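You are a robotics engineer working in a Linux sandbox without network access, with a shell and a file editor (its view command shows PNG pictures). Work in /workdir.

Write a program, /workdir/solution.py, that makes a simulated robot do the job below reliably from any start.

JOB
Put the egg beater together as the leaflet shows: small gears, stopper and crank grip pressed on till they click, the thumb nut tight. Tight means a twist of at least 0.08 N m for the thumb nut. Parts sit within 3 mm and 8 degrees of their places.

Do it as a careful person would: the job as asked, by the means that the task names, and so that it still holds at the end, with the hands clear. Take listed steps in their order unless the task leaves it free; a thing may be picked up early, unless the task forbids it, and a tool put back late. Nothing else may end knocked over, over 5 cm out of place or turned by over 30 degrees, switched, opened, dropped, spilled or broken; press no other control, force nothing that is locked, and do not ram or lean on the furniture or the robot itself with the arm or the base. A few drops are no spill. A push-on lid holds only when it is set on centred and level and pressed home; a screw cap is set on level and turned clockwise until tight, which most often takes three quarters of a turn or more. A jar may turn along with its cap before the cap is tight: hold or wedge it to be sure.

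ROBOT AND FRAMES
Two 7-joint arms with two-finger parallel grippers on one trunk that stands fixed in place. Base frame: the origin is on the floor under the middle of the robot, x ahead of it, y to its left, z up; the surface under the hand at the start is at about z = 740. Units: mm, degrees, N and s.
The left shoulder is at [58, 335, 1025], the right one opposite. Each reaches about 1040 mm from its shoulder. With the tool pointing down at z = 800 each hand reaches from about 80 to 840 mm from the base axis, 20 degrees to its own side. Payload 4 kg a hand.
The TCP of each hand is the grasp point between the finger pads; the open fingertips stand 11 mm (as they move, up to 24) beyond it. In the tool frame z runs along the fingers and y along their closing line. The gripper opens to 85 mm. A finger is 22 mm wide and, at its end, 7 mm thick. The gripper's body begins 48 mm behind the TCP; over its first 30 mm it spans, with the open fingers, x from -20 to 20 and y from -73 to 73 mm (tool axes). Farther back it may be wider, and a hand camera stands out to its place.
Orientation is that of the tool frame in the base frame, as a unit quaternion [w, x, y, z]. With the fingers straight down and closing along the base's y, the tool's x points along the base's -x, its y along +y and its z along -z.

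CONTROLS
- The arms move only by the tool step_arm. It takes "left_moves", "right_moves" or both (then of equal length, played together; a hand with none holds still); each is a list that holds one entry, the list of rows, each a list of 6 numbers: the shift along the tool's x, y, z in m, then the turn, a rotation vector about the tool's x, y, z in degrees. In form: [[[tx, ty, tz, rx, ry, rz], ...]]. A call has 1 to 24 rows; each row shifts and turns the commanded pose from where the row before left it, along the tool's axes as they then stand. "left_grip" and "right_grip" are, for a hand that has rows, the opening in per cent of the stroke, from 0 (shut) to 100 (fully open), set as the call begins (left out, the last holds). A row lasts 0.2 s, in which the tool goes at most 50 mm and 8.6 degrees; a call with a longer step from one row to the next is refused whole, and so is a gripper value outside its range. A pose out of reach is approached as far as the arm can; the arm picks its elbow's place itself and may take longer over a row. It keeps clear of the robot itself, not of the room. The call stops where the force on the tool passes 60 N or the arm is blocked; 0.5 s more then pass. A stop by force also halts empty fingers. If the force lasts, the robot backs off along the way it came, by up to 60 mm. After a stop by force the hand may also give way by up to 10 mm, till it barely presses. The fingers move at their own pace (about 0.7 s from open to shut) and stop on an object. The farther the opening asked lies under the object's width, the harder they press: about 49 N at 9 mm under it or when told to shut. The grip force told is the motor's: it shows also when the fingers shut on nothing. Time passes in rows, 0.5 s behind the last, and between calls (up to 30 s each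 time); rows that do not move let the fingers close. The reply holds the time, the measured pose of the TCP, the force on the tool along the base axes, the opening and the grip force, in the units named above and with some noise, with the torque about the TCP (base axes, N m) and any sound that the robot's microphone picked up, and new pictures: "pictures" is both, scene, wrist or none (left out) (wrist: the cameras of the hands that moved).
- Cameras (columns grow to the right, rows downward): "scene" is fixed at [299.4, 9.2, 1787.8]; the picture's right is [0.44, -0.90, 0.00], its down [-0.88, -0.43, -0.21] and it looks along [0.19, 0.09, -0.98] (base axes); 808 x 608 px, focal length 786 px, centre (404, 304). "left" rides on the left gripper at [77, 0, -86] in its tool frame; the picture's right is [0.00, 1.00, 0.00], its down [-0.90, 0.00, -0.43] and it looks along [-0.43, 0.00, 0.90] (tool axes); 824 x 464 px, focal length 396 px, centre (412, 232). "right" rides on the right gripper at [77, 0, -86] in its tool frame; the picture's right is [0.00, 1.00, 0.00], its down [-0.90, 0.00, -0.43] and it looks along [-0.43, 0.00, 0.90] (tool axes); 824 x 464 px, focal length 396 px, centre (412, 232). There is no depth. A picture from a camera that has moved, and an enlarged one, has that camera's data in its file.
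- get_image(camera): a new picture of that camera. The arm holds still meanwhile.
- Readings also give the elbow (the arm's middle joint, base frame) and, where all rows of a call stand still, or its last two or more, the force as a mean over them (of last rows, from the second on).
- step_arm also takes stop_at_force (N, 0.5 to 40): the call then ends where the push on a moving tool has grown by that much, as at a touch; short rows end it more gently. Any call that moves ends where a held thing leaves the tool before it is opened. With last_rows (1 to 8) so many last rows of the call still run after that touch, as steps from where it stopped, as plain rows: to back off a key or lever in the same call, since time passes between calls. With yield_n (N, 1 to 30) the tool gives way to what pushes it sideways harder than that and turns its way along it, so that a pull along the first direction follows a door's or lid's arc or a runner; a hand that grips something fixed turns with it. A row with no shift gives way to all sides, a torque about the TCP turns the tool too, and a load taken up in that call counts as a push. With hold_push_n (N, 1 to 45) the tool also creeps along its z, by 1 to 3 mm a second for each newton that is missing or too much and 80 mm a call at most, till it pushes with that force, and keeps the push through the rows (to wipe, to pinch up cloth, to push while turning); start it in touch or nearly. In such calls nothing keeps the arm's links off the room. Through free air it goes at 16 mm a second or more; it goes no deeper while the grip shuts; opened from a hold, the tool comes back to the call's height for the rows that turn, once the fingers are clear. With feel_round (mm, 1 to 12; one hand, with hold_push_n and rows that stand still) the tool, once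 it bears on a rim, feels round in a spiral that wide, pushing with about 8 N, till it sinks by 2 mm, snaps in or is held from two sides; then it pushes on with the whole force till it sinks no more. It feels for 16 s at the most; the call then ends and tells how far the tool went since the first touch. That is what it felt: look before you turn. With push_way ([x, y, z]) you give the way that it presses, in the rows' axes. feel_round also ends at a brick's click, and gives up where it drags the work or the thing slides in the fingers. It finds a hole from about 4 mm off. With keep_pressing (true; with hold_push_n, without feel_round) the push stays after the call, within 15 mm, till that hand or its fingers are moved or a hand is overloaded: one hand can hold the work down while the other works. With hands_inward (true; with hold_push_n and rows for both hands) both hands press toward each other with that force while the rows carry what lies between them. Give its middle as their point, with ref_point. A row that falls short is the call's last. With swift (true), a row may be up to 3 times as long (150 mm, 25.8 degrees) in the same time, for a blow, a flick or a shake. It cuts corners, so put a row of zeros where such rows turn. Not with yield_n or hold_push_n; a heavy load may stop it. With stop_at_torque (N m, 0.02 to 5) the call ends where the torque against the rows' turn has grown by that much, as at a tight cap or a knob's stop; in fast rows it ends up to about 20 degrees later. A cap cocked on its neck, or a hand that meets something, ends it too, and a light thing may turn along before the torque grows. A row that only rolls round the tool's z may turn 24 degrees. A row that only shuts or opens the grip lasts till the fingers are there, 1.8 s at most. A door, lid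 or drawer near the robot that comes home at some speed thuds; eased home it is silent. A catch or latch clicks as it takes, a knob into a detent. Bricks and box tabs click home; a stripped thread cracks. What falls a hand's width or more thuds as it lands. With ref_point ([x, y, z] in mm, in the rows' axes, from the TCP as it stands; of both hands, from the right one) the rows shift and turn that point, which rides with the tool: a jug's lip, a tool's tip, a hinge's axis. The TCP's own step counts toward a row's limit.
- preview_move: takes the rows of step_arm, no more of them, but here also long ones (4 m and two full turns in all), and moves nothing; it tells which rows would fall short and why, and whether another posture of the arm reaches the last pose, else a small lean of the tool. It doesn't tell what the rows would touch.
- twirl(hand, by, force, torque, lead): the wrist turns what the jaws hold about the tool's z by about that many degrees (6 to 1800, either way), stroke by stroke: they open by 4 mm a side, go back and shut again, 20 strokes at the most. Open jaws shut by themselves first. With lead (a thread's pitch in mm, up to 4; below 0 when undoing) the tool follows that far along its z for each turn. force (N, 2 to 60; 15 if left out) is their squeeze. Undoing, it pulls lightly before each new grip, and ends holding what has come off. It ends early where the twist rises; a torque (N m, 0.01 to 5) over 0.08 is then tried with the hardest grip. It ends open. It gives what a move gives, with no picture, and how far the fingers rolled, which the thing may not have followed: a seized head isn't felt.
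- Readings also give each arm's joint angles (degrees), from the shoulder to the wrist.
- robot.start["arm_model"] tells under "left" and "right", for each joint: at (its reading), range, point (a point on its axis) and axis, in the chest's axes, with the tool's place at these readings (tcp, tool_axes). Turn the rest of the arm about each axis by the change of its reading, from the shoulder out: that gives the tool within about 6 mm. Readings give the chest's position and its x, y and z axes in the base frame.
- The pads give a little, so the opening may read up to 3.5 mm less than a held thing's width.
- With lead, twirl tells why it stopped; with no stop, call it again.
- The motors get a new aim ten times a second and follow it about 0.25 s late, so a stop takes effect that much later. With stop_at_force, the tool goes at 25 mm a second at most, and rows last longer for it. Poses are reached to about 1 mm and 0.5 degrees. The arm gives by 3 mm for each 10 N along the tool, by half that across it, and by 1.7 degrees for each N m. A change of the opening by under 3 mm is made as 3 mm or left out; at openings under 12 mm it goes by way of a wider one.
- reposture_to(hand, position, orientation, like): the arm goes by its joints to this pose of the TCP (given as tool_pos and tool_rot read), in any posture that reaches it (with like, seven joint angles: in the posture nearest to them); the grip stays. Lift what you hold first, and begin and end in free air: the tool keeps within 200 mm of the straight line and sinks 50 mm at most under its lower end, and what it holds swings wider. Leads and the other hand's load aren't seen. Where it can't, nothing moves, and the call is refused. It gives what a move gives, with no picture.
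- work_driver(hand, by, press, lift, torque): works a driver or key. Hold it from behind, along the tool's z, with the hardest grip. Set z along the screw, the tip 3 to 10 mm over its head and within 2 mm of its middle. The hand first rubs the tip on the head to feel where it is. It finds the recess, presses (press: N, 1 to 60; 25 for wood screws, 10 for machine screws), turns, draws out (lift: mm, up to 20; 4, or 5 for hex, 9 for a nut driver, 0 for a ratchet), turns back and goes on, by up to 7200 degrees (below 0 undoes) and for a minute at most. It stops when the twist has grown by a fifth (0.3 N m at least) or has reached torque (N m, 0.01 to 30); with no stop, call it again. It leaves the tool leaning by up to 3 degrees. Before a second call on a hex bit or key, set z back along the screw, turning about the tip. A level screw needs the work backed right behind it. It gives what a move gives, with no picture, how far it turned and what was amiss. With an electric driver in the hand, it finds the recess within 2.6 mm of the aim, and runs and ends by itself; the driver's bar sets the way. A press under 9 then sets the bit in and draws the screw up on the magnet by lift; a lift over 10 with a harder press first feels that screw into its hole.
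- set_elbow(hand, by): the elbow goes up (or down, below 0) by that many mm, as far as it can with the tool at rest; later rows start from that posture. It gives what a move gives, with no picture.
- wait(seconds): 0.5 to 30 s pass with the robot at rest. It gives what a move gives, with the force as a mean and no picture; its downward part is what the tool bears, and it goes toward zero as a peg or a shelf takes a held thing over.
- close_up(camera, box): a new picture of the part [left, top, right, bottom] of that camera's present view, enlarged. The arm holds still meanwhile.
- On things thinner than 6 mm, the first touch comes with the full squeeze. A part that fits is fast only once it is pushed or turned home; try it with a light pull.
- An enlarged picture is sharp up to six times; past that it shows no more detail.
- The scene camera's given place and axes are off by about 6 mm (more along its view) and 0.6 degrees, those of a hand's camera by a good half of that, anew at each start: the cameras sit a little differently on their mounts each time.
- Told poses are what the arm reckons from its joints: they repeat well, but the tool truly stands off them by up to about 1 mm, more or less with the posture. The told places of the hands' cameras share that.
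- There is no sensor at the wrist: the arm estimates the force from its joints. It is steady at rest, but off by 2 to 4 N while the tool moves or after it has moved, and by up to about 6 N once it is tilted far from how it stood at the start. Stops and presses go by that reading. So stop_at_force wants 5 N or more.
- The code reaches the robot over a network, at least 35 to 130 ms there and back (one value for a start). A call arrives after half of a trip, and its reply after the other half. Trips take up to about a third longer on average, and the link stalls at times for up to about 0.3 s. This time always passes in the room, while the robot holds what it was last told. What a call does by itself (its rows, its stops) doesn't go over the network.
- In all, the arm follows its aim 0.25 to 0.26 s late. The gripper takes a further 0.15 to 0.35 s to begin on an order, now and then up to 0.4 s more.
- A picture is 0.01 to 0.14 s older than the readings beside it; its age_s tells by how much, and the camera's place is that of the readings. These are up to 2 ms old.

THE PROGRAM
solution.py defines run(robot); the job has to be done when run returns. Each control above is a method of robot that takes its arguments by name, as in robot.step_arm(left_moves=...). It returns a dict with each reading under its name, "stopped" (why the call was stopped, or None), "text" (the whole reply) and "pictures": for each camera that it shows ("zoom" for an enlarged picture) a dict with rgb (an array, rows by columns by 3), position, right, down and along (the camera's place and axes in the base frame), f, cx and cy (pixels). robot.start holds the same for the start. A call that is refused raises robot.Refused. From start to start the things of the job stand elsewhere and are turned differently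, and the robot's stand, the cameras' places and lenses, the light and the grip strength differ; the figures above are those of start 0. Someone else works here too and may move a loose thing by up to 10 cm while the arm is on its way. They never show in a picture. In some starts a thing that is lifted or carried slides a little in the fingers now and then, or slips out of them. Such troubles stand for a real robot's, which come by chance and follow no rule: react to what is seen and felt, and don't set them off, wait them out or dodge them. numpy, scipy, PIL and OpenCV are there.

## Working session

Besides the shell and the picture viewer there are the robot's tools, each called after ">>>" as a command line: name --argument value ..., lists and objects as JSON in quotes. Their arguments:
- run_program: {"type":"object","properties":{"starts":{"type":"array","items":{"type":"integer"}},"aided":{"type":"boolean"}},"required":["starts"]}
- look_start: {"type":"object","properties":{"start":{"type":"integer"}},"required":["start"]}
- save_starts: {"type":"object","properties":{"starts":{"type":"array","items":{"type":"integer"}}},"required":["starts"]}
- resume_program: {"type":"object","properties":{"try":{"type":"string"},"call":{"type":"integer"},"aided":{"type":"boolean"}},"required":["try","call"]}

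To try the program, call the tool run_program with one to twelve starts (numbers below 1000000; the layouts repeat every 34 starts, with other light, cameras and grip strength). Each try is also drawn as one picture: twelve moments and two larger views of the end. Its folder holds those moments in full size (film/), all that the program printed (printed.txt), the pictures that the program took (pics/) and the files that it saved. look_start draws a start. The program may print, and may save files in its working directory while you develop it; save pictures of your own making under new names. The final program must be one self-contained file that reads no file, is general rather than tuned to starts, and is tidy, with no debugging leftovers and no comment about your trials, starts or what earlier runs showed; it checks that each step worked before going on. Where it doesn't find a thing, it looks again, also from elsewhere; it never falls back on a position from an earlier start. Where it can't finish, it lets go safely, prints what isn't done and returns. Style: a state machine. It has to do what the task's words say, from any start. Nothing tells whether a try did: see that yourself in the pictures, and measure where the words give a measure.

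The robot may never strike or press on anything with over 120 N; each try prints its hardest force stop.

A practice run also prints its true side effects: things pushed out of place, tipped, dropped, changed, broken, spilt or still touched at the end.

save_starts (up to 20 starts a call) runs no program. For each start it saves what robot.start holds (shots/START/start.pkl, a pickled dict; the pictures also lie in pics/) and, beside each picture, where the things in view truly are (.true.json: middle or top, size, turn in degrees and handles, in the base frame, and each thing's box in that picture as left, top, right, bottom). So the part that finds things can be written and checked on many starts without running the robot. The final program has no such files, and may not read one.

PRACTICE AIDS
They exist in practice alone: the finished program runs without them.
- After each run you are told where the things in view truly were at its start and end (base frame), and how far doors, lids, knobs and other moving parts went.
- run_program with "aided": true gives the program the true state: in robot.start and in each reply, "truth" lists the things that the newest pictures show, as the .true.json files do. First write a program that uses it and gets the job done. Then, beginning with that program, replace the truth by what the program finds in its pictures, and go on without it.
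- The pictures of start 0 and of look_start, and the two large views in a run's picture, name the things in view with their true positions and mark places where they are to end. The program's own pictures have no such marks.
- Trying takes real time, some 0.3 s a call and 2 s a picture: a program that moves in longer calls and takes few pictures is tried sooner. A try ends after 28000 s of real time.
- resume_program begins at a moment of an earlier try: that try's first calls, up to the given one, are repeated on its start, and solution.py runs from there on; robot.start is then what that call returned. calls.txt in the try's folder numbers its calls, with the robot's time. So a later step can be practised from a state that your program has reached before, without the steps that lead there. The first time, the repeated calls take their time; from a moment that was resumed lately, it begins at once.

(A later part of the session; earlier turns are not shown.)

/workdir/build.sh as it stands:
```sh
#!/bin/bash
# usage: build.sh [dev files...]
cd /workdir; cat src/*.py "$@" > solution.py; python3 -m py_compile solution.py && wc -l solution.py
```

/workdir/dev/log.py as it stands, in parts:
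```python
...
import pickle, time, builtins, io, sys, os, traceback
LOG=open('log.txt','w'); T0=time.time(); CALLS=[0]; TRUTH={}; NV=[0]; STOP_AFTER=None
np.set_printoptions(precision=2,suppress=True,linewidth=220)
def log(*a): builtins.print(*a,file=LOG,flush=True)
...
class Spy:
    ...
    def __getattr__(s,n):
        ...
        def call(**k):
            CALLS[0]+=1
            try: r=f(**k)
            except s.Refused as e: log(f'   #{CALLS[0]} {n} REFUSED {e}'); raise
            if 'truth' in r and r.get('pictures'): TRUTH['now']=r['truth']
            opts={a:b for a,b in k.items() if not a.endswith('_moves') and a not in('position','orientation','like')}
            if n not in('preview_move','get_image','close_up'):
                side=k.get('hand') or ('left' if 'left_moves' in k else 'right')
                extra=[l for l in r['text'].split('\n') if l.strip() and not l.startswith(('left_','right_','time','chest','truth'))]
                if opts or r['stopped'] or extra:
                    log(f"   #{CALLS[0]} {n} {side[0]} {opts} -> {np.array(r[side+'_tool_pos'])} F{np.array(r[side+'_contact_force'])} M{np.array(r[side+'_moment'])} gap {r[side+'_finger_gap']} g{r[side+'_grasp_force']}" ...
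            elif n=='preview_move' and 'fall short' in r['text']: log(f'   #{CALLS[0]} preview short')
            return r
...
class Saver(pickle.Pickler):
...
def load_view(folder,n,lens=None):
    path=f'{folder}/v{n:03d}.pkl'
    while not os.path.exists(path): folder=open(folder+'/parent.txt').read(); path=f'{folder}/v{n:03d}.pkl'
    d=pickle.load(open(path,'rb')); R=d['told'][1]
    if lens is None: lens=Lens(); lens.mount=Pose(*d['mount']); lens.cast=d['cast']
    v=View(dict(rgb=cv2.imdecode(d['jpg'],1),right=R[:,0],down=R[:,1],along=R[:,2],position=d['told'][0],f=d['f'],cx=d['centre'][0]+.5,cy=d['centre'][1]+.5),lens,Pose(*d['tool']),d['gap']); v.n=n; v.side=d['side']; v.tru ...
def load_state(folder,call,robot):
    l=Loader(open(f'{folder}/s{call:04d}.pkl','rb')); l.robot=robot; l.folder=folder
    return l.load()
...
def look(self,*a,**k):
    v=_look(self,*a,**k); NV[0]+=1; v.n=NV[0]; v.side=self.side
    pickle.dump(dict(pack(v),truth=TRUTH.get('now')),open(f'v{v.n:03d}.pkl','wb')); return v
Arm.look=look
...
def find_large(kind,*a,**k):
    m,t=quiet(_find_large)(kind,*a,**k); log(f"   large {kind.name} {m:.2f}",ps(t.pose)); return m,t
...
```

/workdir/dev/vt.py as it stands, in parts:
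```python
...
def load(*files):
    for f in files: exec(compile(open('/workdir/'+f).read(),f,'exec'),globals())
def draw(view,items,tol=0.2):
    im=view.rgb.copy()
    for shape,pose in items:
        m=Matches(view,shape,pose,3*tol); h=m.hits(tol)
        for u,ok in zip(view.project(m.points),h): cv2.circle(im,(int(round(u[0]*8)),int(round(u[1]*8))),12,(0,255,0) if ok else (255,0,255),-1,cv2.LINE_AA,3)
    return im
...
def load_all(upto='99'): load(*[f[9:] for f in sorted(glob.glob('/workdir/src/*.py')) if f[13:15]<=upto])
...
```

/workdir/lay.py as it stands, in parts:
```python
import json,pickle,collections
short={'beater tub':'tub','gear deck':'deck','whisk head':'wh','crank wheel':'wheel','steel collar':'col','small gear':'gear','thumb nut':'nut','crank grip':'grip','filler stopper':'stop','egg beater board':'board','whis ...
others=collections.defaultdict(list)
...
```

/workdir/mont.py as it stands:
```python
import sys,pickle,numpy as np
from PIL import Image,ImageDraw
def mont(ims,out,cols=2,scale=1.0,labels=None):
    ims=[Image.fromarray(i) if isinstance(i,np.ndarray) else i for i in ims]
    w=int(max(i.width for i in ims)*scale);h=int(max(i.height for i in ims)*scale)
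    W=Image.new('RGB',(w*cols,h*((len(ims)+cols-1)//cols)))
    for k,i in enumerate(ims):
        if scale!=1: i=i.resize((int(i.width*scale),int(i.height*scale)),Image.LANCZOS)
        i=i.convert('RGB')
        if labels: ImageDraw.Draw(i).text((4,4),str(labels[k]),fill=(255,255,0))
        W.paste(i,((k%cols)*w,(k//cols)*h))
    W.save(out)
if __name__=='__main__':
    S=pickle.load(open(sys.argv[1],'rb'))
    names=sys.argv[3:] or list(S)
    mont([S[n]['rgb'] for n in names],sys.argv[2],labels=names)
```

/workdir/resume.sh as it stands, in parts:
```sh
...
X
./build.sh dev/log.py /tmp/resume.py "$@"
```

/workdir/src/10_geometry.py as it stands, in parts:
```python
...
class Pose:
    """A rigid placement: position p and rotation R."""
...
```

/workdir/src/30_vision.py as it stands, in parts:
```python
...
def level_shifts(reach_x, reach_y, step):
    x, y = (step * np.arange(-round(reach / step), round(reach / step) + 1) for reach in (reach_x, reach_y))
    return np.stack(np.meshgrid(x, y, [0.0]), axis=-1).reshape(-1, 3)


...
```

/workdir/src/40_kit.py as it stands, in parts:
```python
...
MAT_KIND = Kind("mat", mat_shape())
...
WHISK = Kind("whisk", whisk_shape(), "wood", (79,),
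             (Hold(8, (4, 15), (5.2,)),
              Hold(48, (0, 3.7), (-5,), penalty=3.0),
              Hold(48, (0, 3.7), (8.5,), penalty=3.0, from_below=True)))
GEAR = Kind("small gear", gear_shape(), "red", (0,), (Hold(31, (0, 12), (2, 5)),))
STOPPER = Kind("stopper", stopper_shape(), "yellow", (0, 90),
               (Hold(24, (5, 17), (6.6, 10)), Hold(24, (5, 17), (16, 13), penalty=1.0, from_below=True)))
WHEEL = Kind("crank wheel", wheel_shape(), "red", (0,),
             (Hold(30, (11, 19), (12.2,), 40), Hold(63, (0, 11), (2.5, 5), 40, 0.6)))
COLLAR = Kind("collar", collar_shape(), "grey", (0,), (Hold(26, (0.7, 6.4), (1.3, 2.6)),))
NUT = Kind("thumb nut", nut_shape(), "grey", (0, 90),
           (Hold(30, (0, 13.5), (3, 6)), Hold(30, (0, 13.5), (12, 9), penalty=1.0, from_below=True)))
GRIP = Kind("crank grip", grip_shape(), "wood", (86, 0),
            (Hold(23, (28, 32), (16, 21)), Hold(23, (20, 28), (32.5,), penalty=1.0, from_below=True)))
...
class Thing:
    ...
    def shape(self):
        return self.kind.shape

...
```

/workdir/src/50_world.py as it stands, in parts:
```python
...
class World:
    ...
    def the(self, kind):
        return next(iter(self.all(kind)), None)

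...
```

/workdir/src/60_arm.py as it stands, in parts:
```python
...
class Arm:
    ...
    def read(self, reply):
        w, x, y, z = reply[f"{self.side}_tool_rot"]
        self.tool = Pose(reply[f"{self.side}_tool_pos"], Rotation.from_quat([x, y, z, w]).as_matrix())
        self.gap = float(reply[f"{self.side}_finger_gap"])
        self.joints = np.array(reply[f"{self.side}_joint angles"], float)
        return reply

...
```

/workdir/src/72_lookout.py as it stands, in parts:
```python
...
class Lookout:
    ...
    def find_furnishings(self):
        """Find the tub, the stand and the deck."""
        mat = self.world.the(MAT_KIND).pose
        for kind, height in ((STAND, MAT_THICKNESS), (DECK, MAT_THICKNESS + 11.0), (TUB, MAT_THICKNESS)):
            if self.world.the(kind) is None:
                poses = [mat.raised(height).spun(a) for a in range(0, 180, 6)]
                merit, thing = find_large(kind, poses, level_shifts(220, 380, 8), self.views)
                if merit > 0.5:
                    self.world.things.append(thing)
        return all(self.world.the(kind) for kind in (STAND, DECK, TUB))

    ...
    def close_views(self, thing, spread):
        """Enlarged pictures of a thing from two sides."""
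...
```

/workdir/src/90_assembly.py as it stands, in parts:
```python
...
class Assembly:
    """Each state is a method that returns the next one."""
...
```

```bash
cd /workdir && cut -c1-330 runs/013_start3/log.txt | head -120
```

```text
== survey @0 t0  
   #2 step_arm r {} -> [ 391.2 -487.9 1065.1] F[ 0.  -0.9  0.2] M[0.22 0.14 0.04] gap 85.2 g0.1  right joints allow a turn about the tool's z of: [220.0, -190.0]
   #3 step_arm r {} -> [ 379.6 -519.6 1070.7] F[1.6 0.2 1.4] M[0.04 0.42 0.2 ] gap 85.2 g0.0  right joints allow a turn about the tool's z of: [200.0, -210.0]
   #5 step_arm l {'left_grip': 100.0} -> [ 524.3  139.6 1056.6] F[-0.5 -0.9 -0.2] M[ 0.14 -0.09 -0.06] gap 85.2 g0.0  left joints allow a turn about the tool's z of: [190.0, -230.0]
   #6 step_arm l {'left_grip': 100.0} -> [ 537.8  150.1 1057.1] F[ 0.9 -1.4  1.1] M[0.19 0.13 0.02] gap 85.2 g0.1  left joints allow a turn about the tool's z of: [220.0, -210.0]
   #9 step_arm l {'left_grip': 100.0} -> [ 537.  -120.6 1056.6] F[0.1 0.6 0.5] M[ 0.11  0.15 -0.12] gap 85.2 g0.1  left joints allow a turn about the tool's z of: [250.0, -150.0]
   large mat 0.48 [507.12 -84.1  740.  ] t0.0@132 y-1.2
   large leaflet 0.94 [710.01 -31.42 740.  ] t0.0@115 y0.4
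   #12 step_arm l {'left_grip': 100.0} -> [ 358.4   88.8 1057.5] F[ 1.9 -0.6 -1.3] M[ 0.2   0.21 -0.09] gap 85.2 g0.2  left joints allow a turn about the tool's z of: [240.0, -100.0]
   #15 step_arm l {'left_grip': 100.0} -> [ 463.2  286.5 1057. ] F[-0.1 -0.8 -0.8] M[ 0.09  0.   -0.01] gap 85.2 g0.0  left joints allow a turn about the tool's z of: [250.0, -160.0]
   #18 step_arm l {'left_grip': 100.0} -> [ 618.1   63.  1057.1] F[ 0.6 -0.4  0.9] M[ 0.12  0.21 -0.12] gap 85.2 g0.1  left joints allow a turn about the tool's z of: [220.0, -180.0]
   #21 step_arm l {} -> [ 380.3  520.7 1070.5] F[-0.3 -2.3  0.6] M[ 0.45  0.09 -0.16] gap 85.2 g0.1  left joints allow a turn about the tool's z of: [140.0, -270.0]
   #22 reposture_to l {'hand': 'left'} -> [ 380.1  519.9 1069.9] F[ 0.8 -1.3 -0.6] M[ 0.18  0.23 -0.06] gap 85.2 g0.0  
   #24 step_arm r {'right_grip': 100.0} -> [ 351.  -251.  1056.6] F[-1.  0.  0.] M[-0.02 -0.07  0.09] gap 85.2 g0.0  right joints allow a turn about the tool's z of: [10.0, -280.0]
   #27 step_arm r {'right_grip': 100.0} -> [ 448.  -455.1 1056.4] F[1.4 0.8 2.2] M[-0.17  0.49  0.03] gap 85.2 g0.1  right joints allow a turn about the tool's z of: [210.0, -140.0]
   #30 step_arm r {'right_grip': 100.0} -> [ 611.7 -236.2 1056.5] F[1.3 0.2 0.8] M[-0.13  0.41  0.08] gap 85.2 g0.0  right joints allow a turn about the tool's z of: [160.0, -230.0]
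   large whisk stand 0.61 [ 611.62 -327.9   748.  ] t0.0@122 y90.1
   large deck 0.72 [611.52 191.7  759.  ] t0.0@95 y-81.0
   large tub 0.64 [540.3  -90.37 748.  ] t0.0@62 y89.5
== calibrate @31 t58  
   #33 step_arm r {'right_grip': 100.0} -> [ 578.8 -328.7  972.8] F[1.4 0.6 1. ] M[-0.01  0.43 -0.09] gap 85.2 g0.0  right joints allow a turn about the tool's z of: [230.0, -230.0]
   #36 step_arm r {'right_grip': 100.0} -> [ 547.1 -327.8  898.5] F[ 1.3  0.7 -0.9] M[-0.07  0.3   0.  ] gap 85.2 g0.1  right joints allow a turn about the tool's z of: [260.0, -260.0]
   #39 step_arm r {'right_grip': 100.0} -> [ 596.8 -298.2  891.6] F[-0.5 -1.5  0.2] M[0.17 0.11 0.2 ] gap 85.2 g0.0  right joints allow a turn about the tool's z of: [280.0, -170.0]
   #42 step_arm r {'right_grip': 100.0} -> [ 611.9 -360.9  931.9] F[-1.4  0.5 -0.4] M[ 0.    0.08 -0.04] gap 85.2 g0.1  right joints allow a turn about the tool's z of: [300.0, -110.0]
   #45 step_arm r {'right_grip': 100.0} -> [ 582.8 -341.5  891.7] F[ 1.6 -1.1  0.4] M[0.19 0.34 0.12] gap 85.2 g0.1  right joints allow a turn about the tool's z of: [360.0, -60.0]
   #47 preview short
   #49 step_arm r {'right_grip': 100.0} -> [ 592.6 -367.4  915.5] F[ 0.9 -1.1  1.3] M[0.08 0.35 0.04] gap 85.2 g0.0  right joints allow a turn about the tool's z of: [230.0, -220.0]
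   #50 step_arm r {'right_grip': 100.0} -> [ 597.2 -377.9  926.2] F[ 0.6 -1.9 -0.3] M[0.28 0.24 0.03] gap 85.2 g0.0  right joints allow a turn about the tool's z of: [160.0, -280.0]
   #53 step_arm r {'right_grip': 100.0} -> [ 607.6 -312.1  874.9] F[0.9 0.4 1. ] M[-0.08  0.19 -0.04] gap 85.2 g0.0  right joints allow a turn about the tool's z of: [190.0, -260.0]
   fit whisk stand v[9, 10, 11, 12, 13, 14, 15] L [ 609.73 -328.2   748.  ] t0.0@111 y89.7 d[-1.89 -0.31  0.  ] a0.4 ok 0.52
   calibrate [ 609.2  -328.4   747.71] t0.1@100 y89.8 mount [-0.09  0.34  3.04] [-0.18 -0.09 -0.05] [0.87, 0.94, 0.92, 0.87, 0.97, 0.96, 0.95]
   #56 step_arm r {} -> [ 379.8 -521.  1071.6] F[-0.2  1.7 -0.3] M[-0.03  0.24 -0.01] gap 85.2 g0.1  right joints allow a turn about the tool's z of: [200.0, -210.0]
   #58 step_arm l {'left_grip': 100.0} -> [577.1 191.3 963.8] F[ 1.2 -1.1 -1.3] M[ 0.2   0.19 -0.02] gap 85.2 g0.1  left joints allow a turn about the tool's z of: [250.0, -210.0]
   #61 step_arm l {'left_grip': 100.0} -> [547.5 192.6 891.6] F[ 0.3  0.5 -0.2] M[ 0.    0.09 -0.08] gap 85.2 g0.0  left joints allow a turn about the tool's z of: [290.0, -220.0]
   #64 step_arm l {'left_grip': 100.0} -> [597.  220.7 883.1] F[-0.4 -1.2  0. ] M[ 0.24 -0.08 -0.05] gap 85.2 g0.0  left joints allow a turn about the tool's z of: [300.0, -150.0]
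   #67 step_arm l {'left_grip': 100.0} -> [612.  159.6 924.3] F[ 0.1 -1.1  0.5] M[ 0.15  0.18 -0.15] gap 85.2 g0.1  left joints allow a turn about the tool's z of: [310.0, -90.0]
   #70 step_arm l {'left_grip': 100.0} -> [582.3 176.8 882.5] F[ 0.1 -0.7  0.8] M[ 0.16 -0.02 -0.13] gap 85.2 g0.0  left joints allow a turn about the tool's z of: [360.0, -40.0]
   #72 preview short
   #74 step_arm l {'left_grip': 100.0} -> [592.1 153.2 907.2] F[ 0.  -0.9 -0.1] M[0.18 0.08 0.01] gap 85.2 g0.1  left joints allow a turn about the tool's z of: [240.0, -190.0]
   #75 step_arm l {'left_grip': 100.0} -> [596.6 142.4 918.4] F[-0.1 -2.  -0.6] M[ 0.22  0.02 -0.02] gap 85.2 g0.1  left joints allow a turn about the tool's z of: [170.0, -260.0]
   #78 step_arm l {'left_grip': 100.0} -> [607.6 207.3 867.3] F[ 0.4 -0.5 -0.1] M[ 0.02  0.14 -0.06] gap 85.2 g0.1  left joints allow a turn about the tool's z of: [200.0, -230.0]
   fit deck v[16, 17, 18, 19, 20, 21, 22] L [613.86 192.38 759.  ] t0.0@106 y-80.9 d[ 2.33  0.68 -0.  ] a0.1 ok 0.38
   calibrate [614.97 192.51 759.67] t0.1@12 y-81.2 mount [-0.42 -0.86 -7.81] [0.26 0.12 0.09] [0.93, 0.84, 0.9, 0.9, 0.91, 0.9, 0.89]
== take_stock @79 t131  
   fit mat v[1, 2, 3, 4, 5, 6, 7, 8] L [509.79 -86.2  740.  ] t0.0@122 y-0.4 d[ 2.67 -2.1  -0.  ] a0.8 ok 0.48
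   fit leaflet v[1, 2, 3, 4, 5, 6, 7, 8] L [715.35 -32.73 740.  ] t0.0@135 y0.4 d[ 5.35 -1.31  0.  ] a0.0 ok 0.82
   fit tub v[1, 2, 3, 4, 5, 6, 7, 8] L [540.1  -92.19 748.  ] t0.0@62 y89.6 d[-0.2  -1.82  0.  ] a0.2 ok 0.82
   parts crank wheel ['[452.17 229.78 749.32] t0.3@-24 y16.1']
   parts whisk ['[ 355.93 -201.72  770.35] t79.1@86 y-2.8', '[255.29 -54.12 769.92] t72.7@26 y-26.8']
   parts small gear ['[636.27 -51.79 747.4 ] t6.6@-77 y11.2', '[ 495.39 -387.49  747.77] t2.1@126 y7.8']
   parts stopper ['[ 635.61 -116.99  747.14] t3.3@-71 y-0.4']
   parts crank grip ['[492.09  42.73 758.04] t87.1@-22 y59.1']
   parts thumb nut ['[ 351.95 -145.62  747.53] t2.0@103 y0.0']
   parts collar ['[371.73  82.09 746.72] t2.0@18 y-0.1']
== next_step @79 t171  
== locate @79 t171 deck on the tub 
   #81 step_arm l {'left_grip': 100.0} -> [625.8 186.  950. ] F[0.  0.4 1.7] M[-0.07  0.07 -0.08] gap 85.2 g0.1  left joints allow a turn about the tool's z of: [200.0, -230.0]
   #84 step_arm l {'left_grip': 100.0} -> [554.  206.9 938.2] F[ 1.5 -0.6  0.9] M[ 0.07  0.35 -0.1 ] gap 85.2 g0.0  left joints allow a turn about the tool's z of: [80.0, -360.0]
   fit deck v[23, 24] L [615.2  192.45 759.67] t0.1@12 y-81.1 d[ 0.24 -0.06  0.  ] a0.1 ok 0.89
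== choose_grasp @85 t198 deck on the tub 
== pick @85 t199 deck on the tub left cost 0.3 lean 0 w14 relay False way [0. 0. 1.] tool-tilt 0
   #87 step_arm l {'left_grip': 28.235294117647058} -> [615.2 192.4 837. ] F[1.1 0.4 0.9] M[-0.19  0.23  0.03] gap 24.7 g0.1  left joints allow a turn about the tool's z of: [0.0, -360.0]
   fit deck v[25] L [615.08 192.32 759.67] t0.1@12 y-81.1 d[-0.12 -0.14 -0.  ] a0.1 ok 0.93
   #89 step_arm l {} -> [615.1 192.  813.7] F[ 0.  -0.6  1.7] M[ 0.06  0.09 -0.06] gap 24.7 g0.2  left joints allow a turn about the tool's z of: [0.0, -360.0]
   #90 step_arm l {'stop_at_force': 10.0} -> [614.4 192.3 792.2] F[-0.2 -0.2  2.1] M[ 0.03  0.16 -0.04] gap 24.7 g0.1  left joints allow a turn about the tool's z of: [0.0, -360.0]
   #91 step_arm l {'left_grip': 0.0} -> [614.5 192.2 792.3] F[-0.1  0.2  2.4] M[-0.07  0.12 -0.04] gap 13.9 g42.8  left joints allow a turn about the tool's z of: [0.0, -360.0]
   #92 step_arm l {} -> [615.2 192.1 837.4] F[-0.2 -0.5 -0.4] M[ 0.1  -0.01 -0.12] gap 13.9 g42.4  left joints allow a turn about the tool's z of: [0.0, -360.0]
== carry @92 t212 deck on the tub 
   #94 step_arm l {} -> [540.3 -91.6 881.6] F[-0.7  0.7 -1.5] M[-0.12  0.02 -0.09] gap 13.9 g42.7  left joints allow a turn about the tool's z of: [0.0, -360.0]
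== align @94 t218 deck on the tub 
   fit tub v[26] L [540.1 -91.3 748. ] t0.0@61 y88.8 d[-0.    0.88  0.  ] a0.9 ok 0.31
   fit deck v[26]  [540.9  -91.13 849.06] t0.3@64 y-90.3 d[0.52 0.67 0.09] a0.3 ok 0.90
   #96 step_arm l {} -> [539.5 -91.7 876.3] F[ 0.   0.8 -0.2] M[-0.12  0.1  -0.18] gap 13.9 g43.0  left joints allow a turn about the tool's z of: [0.0, -360.0]
== set_down @96 t220 deck on the tub 
   #97 step_arm l {'stop_at_force': 7.0} -> [539.8 -92.1 866. ] F[-0.6  1.4  4.7] M[-0.18  0.11 -0.14] gap 13.9 g43.4  left joints allow a turn about the tool's z of: [0.0, -360.0]
   height 0.46
   #98 step_arm l {'left_grip': 28.235294117647058} -> [539.8 -92.1 865.9] F[-0.4  0.8  2. ] M[-0.01 -0.01 -0.19] gap 24.0 g0.0  left joints allow a turn about the tool's z of: [0.0, -360.0]
   #99 step_arm l {} -> [538.9 -92.7 909.2] F[ 0.4 -0.6 -0.7] M[ 0.11  0.2  -0.08] gap 24.0 g0.1  left joints allow a turn about the tool's z of: [0.0, -360.0]
== check @99 t232 deck on the tub 
   #100 preview short
   #102 step_arm l {} -> [ 430.1  328.8 1024.4] F[-0.3 -1.2  0.7] M[ 0.17 -0.04 -0.12] gap 24.0 g0.1  left joints allow a turn about the tool's z of: [170.0, -240.0]
   #103 step_arm l {} -> [ 379.8  519.9 1070.4] F[-0.1  0.3 -1. ] M[-0.12  0.07 -0.12] gap 24.0 g0.0  left joints allow a turn about the tool's z of: [210.0, -200.0]
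   #104 reposture_to l {'hand': 'left'} -> [ 379.8  520.3 1069.6] F[ 0.9 -0.7  0.7] M[ 0.09  0.19 -0.16] gap 24.0 g0.0  
   #106 step_arm r {'right_grip': 100.0} -> [ 586.7 -134.3 1010. ] F[-1.  -0.2 -1. ] M[ 0.07 -0.06 -0.06] gap 85.2 g0.0  right joints allow a turn about the tool's z of: [160.0, -240.0]
   #109 step_arm r {'right_grip': 100.0} -> [ 525.3  -30.4 1012.6] F[-0.1 -1.3  0.1] M[0.23 0.06 0.11] gap 85.2 g0.1  right joints allow a turn about the tool's z of: [250.0, -180.0]
   fit deck v[27, 28]  [540.68 -92.46 832.6 ] t0.1@93 y-90.8 d[ 0.59 -1.16 -0.4 ] a0.4 ok 0.90
== next_step @110 t250 deck on the tub 
== locate @110 t250 first whisk in its hole 
   #112 step_arm r {'right_grip': 100.0} -> [ 366.4 -204.3  871.4] F[ 0.  -1.1 -0.2] M[0.28 0.14 0.1 ] gap 85.2 g0.0  right joints allow a turn about the tool's z of: [290.0, -220.0]
   #115 step_arm r {'right_grip': 100.0} -> [ 375.  -236.2  871.9] F[ 0.5 -0.3  1.1] M[-0.06  0.28  0.01] gap 85.2 g0.1  right joints allow a turn about the tool's z of: [210.0, -300.0]
   recognise whisk v[29, 30] 0.45 [ 357.9  -201.47  774.61] t84.6@88 y-2.1
== choose_grasp @116 t259 first whisk in its hole 
== pick @116 t260 first whisk in its hole right cost 2.9 lean 30 w8 relay False way [0. 0. 1.] tool-tilt 55
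   #118 step_arm r {'right_grip': 21.176470588235293} -> [ 360.4 -133.4  809. ] F[2.9 0.7 0.1] M[ 0.1   0.33 -0.07] gap 17.5 g0.1  right joints allow a turn about the tool's z of: [280.0, -190.0]
   fit whisk v[31] L [ 357.23 -194.87  774.61] t84.6@85 y-4.9 d[-0.67  6.6  -0.  ] a2.8 ok 0.39
   #120 step_arm r {} -> [ 361.4 -146.4  795.9] F[ 3.9  0.8 -0.4] M[-0.04  0.5  -0.28] gap 17.5 g0.1  right joints allow a turn about the tool's z of: [270.0, -190.0]
   #121 step_arm r {'stop_at_force': 10.0} -> [ 360.4 -164.   783.5] F[ 2.6  0.4 -0.5] M[-0.12  0.48 -0.16] gap 17.5 g0.0  right joints allow a turn about the tool's z of: [280.0, -190.0]
   #122 step_arm r {'right_grip': 0.0} -> [ 360.4 -163.7  783.7] F[2.9 0.1 0. ] M[-0.06  0.43 -0.19] gap 0.0 g34.0  right joints allow a turn about the tool's z of: [280.0, -190.0]
Traceback (most recent call last):
  File "solution.py", line 1979, in run
    try: Assembly(Spy(robot)).run()
         ~~~~~~~~~~~~~~~~~~~~~~~~^^
  File "solution.py", line 1700, in run
    state = state()
  File "solution.py", line 1970, in g
    return f(self,*a)
  File "solution.py", line 1791, in pick
    raise Trouble("the fingers missed the part")
<run_path>.Trouble: the fingers missed the part

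real 272.95032358169556
```

```bash
cd /workdir && python3 - <<'E'
p='dev/log.py'; s=open(p).read()
s=s.replace("""not l.startswith(('left_','right_','time','chest','truth'))]""","""not l.startswith(('left_','right_','time','chest','truth')) and 'joints allow' not in l]""")
s=s.replace("if opts or r['stopped'] or extra:","if (opts and list(opts.values())!=[100.0] and n!='reposture_to') or r['stopped'] or extra:")
s=s.replace("{opts} ->","{ {a[:9]:(round(b,1) if isinstance(b,float) else b) for a,b in opts.items()} } ->")
s=s.replace("LOG=open('log.txt','w');","LOG=open('log.txt','w') if 'OFFLINE' not in globals() else sys.stdout;")
open(p,'w').write(s)
E
cat > dev/off.py <<'E'
# offline: exec(open('/workdir/dev/off.py').read())
OFFLINE=True
exec(open('/workdir/dev/vt.py').read()); load_all(); load('dev/log.py')
class FakeRobot:
    Refused=RuntimeError
    def __init__(s,n=0): s.start=pickle.load(open(f'/workdir/shots/{n%34}/start.pkl','rb'))
def rundir(n,s=None): return sorted(glob.glob(f'/workdir/runs/{n:03d}_start{"*" if s is None else s}'))[0]
def state(d,call): return load_state(d,call,FakeRobot())[2]
def show(views,things,out='/workdir/v/a.png',cols=2,scale=1.0,tol=0.3): mont([draw(v,[(t.shape,t.pose) for t in things],tol) for v in views],out,cols,scale,[v.n for v in views])
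E
python3 - <<'E'
exec(open('/workdir/dev/off.py').read())
d=rundir(13); job=state(d,116)
show([load_view(d,n) for n in (29,30,31,26)],[job.part])
E
```

```text
(no output)
```

View /workdir/v/a.png

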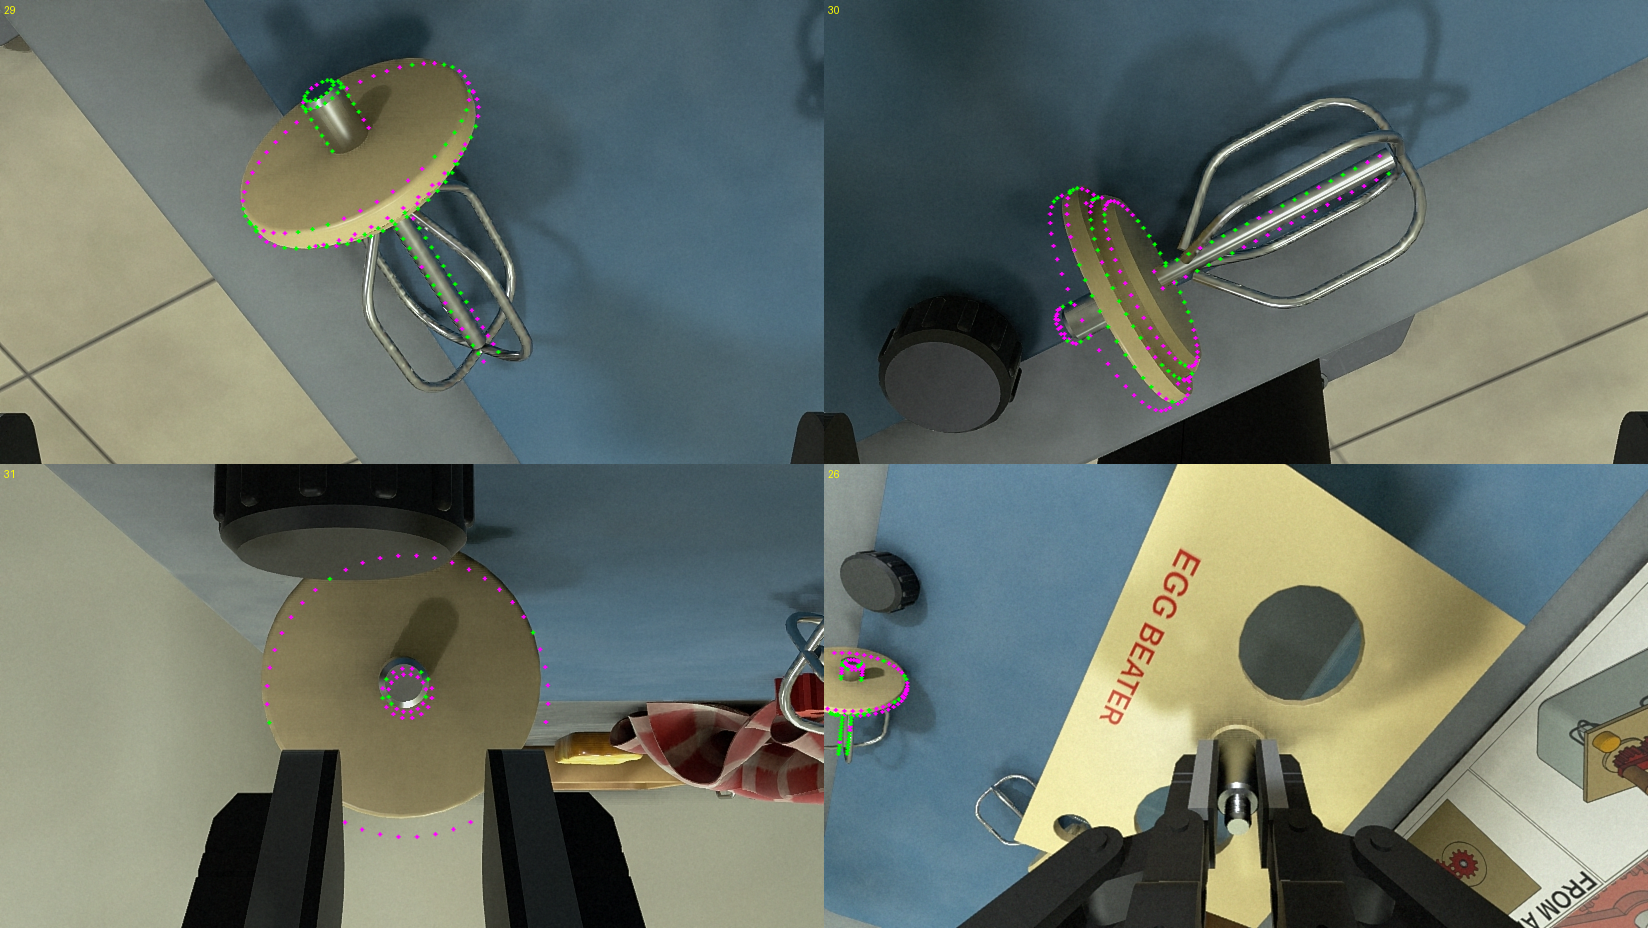

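```bash
cd /workdir && python3 - <<'E'
p='src/72_lookout.py'; s=open(p).read()
s=s.replace('''        """Find the tub, the stand and the deck."""
        mat = self.world.the(MAT_KIND).pose
''','''        """Find the tub, the stand and the deck, and the mat anew now that its ends have been seen."""
        mat = find_large(MAT_KIND, [self.world.the(MAT_KIND).pose], level_shifts(16, 160, 4), self.views)[1].pose
        self.world.the(MAT_KIND).pose = mat
''')
open(p,'w').write(s)
E
cat > dev/e6.py <<'E'

NAMES={'whisk head':WHISK,'crank wheel':WHEEL,'steel collar':COLLAR,'small gear':GEAR,'thumb nut':NUT,'crank grip':GRIP,'filler stopper':STOPPER}
def take_stock(self):
    Saver(open('stock.pkl','wb')).dump(('take_stock',NV[0],self))
    T={}
    for v in self.lookout.views:
        for t in pickle.load(open(f'v{v.n:03d}.pkl','rb'))['truth']:
            if t['name'] in NAMES:
                k=next((k for k in T if k[0]==t['name'] and np.linalg.norm(np.subtract(k[1],t['centre']))<15),(t['name'],tuple(t['centre'])))
                T[k]=t
    out=[]; rng=np.random.default_rng(1)
    for k,t in sorted(T.items(),key=lambda i:-i[0][1][1]):
        kind=NAMES[t['name']]; th=Thing(kind,Pose(np.array(t['centre'])-kind.shape.middle+rng.normal(size=3)*1.5))
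        vs=self.lookout.close_views(th,8.0); out.append((kind.name,t,[v.n for v in vs])); log(out[-1])
    pickle.dump(out,open('parts.pkl','wb'))
    return None
Assembly.take_stock=take_stock
E
./build.sh dev/log.py dev/e6.py
```

```text
1999 solution.py
```

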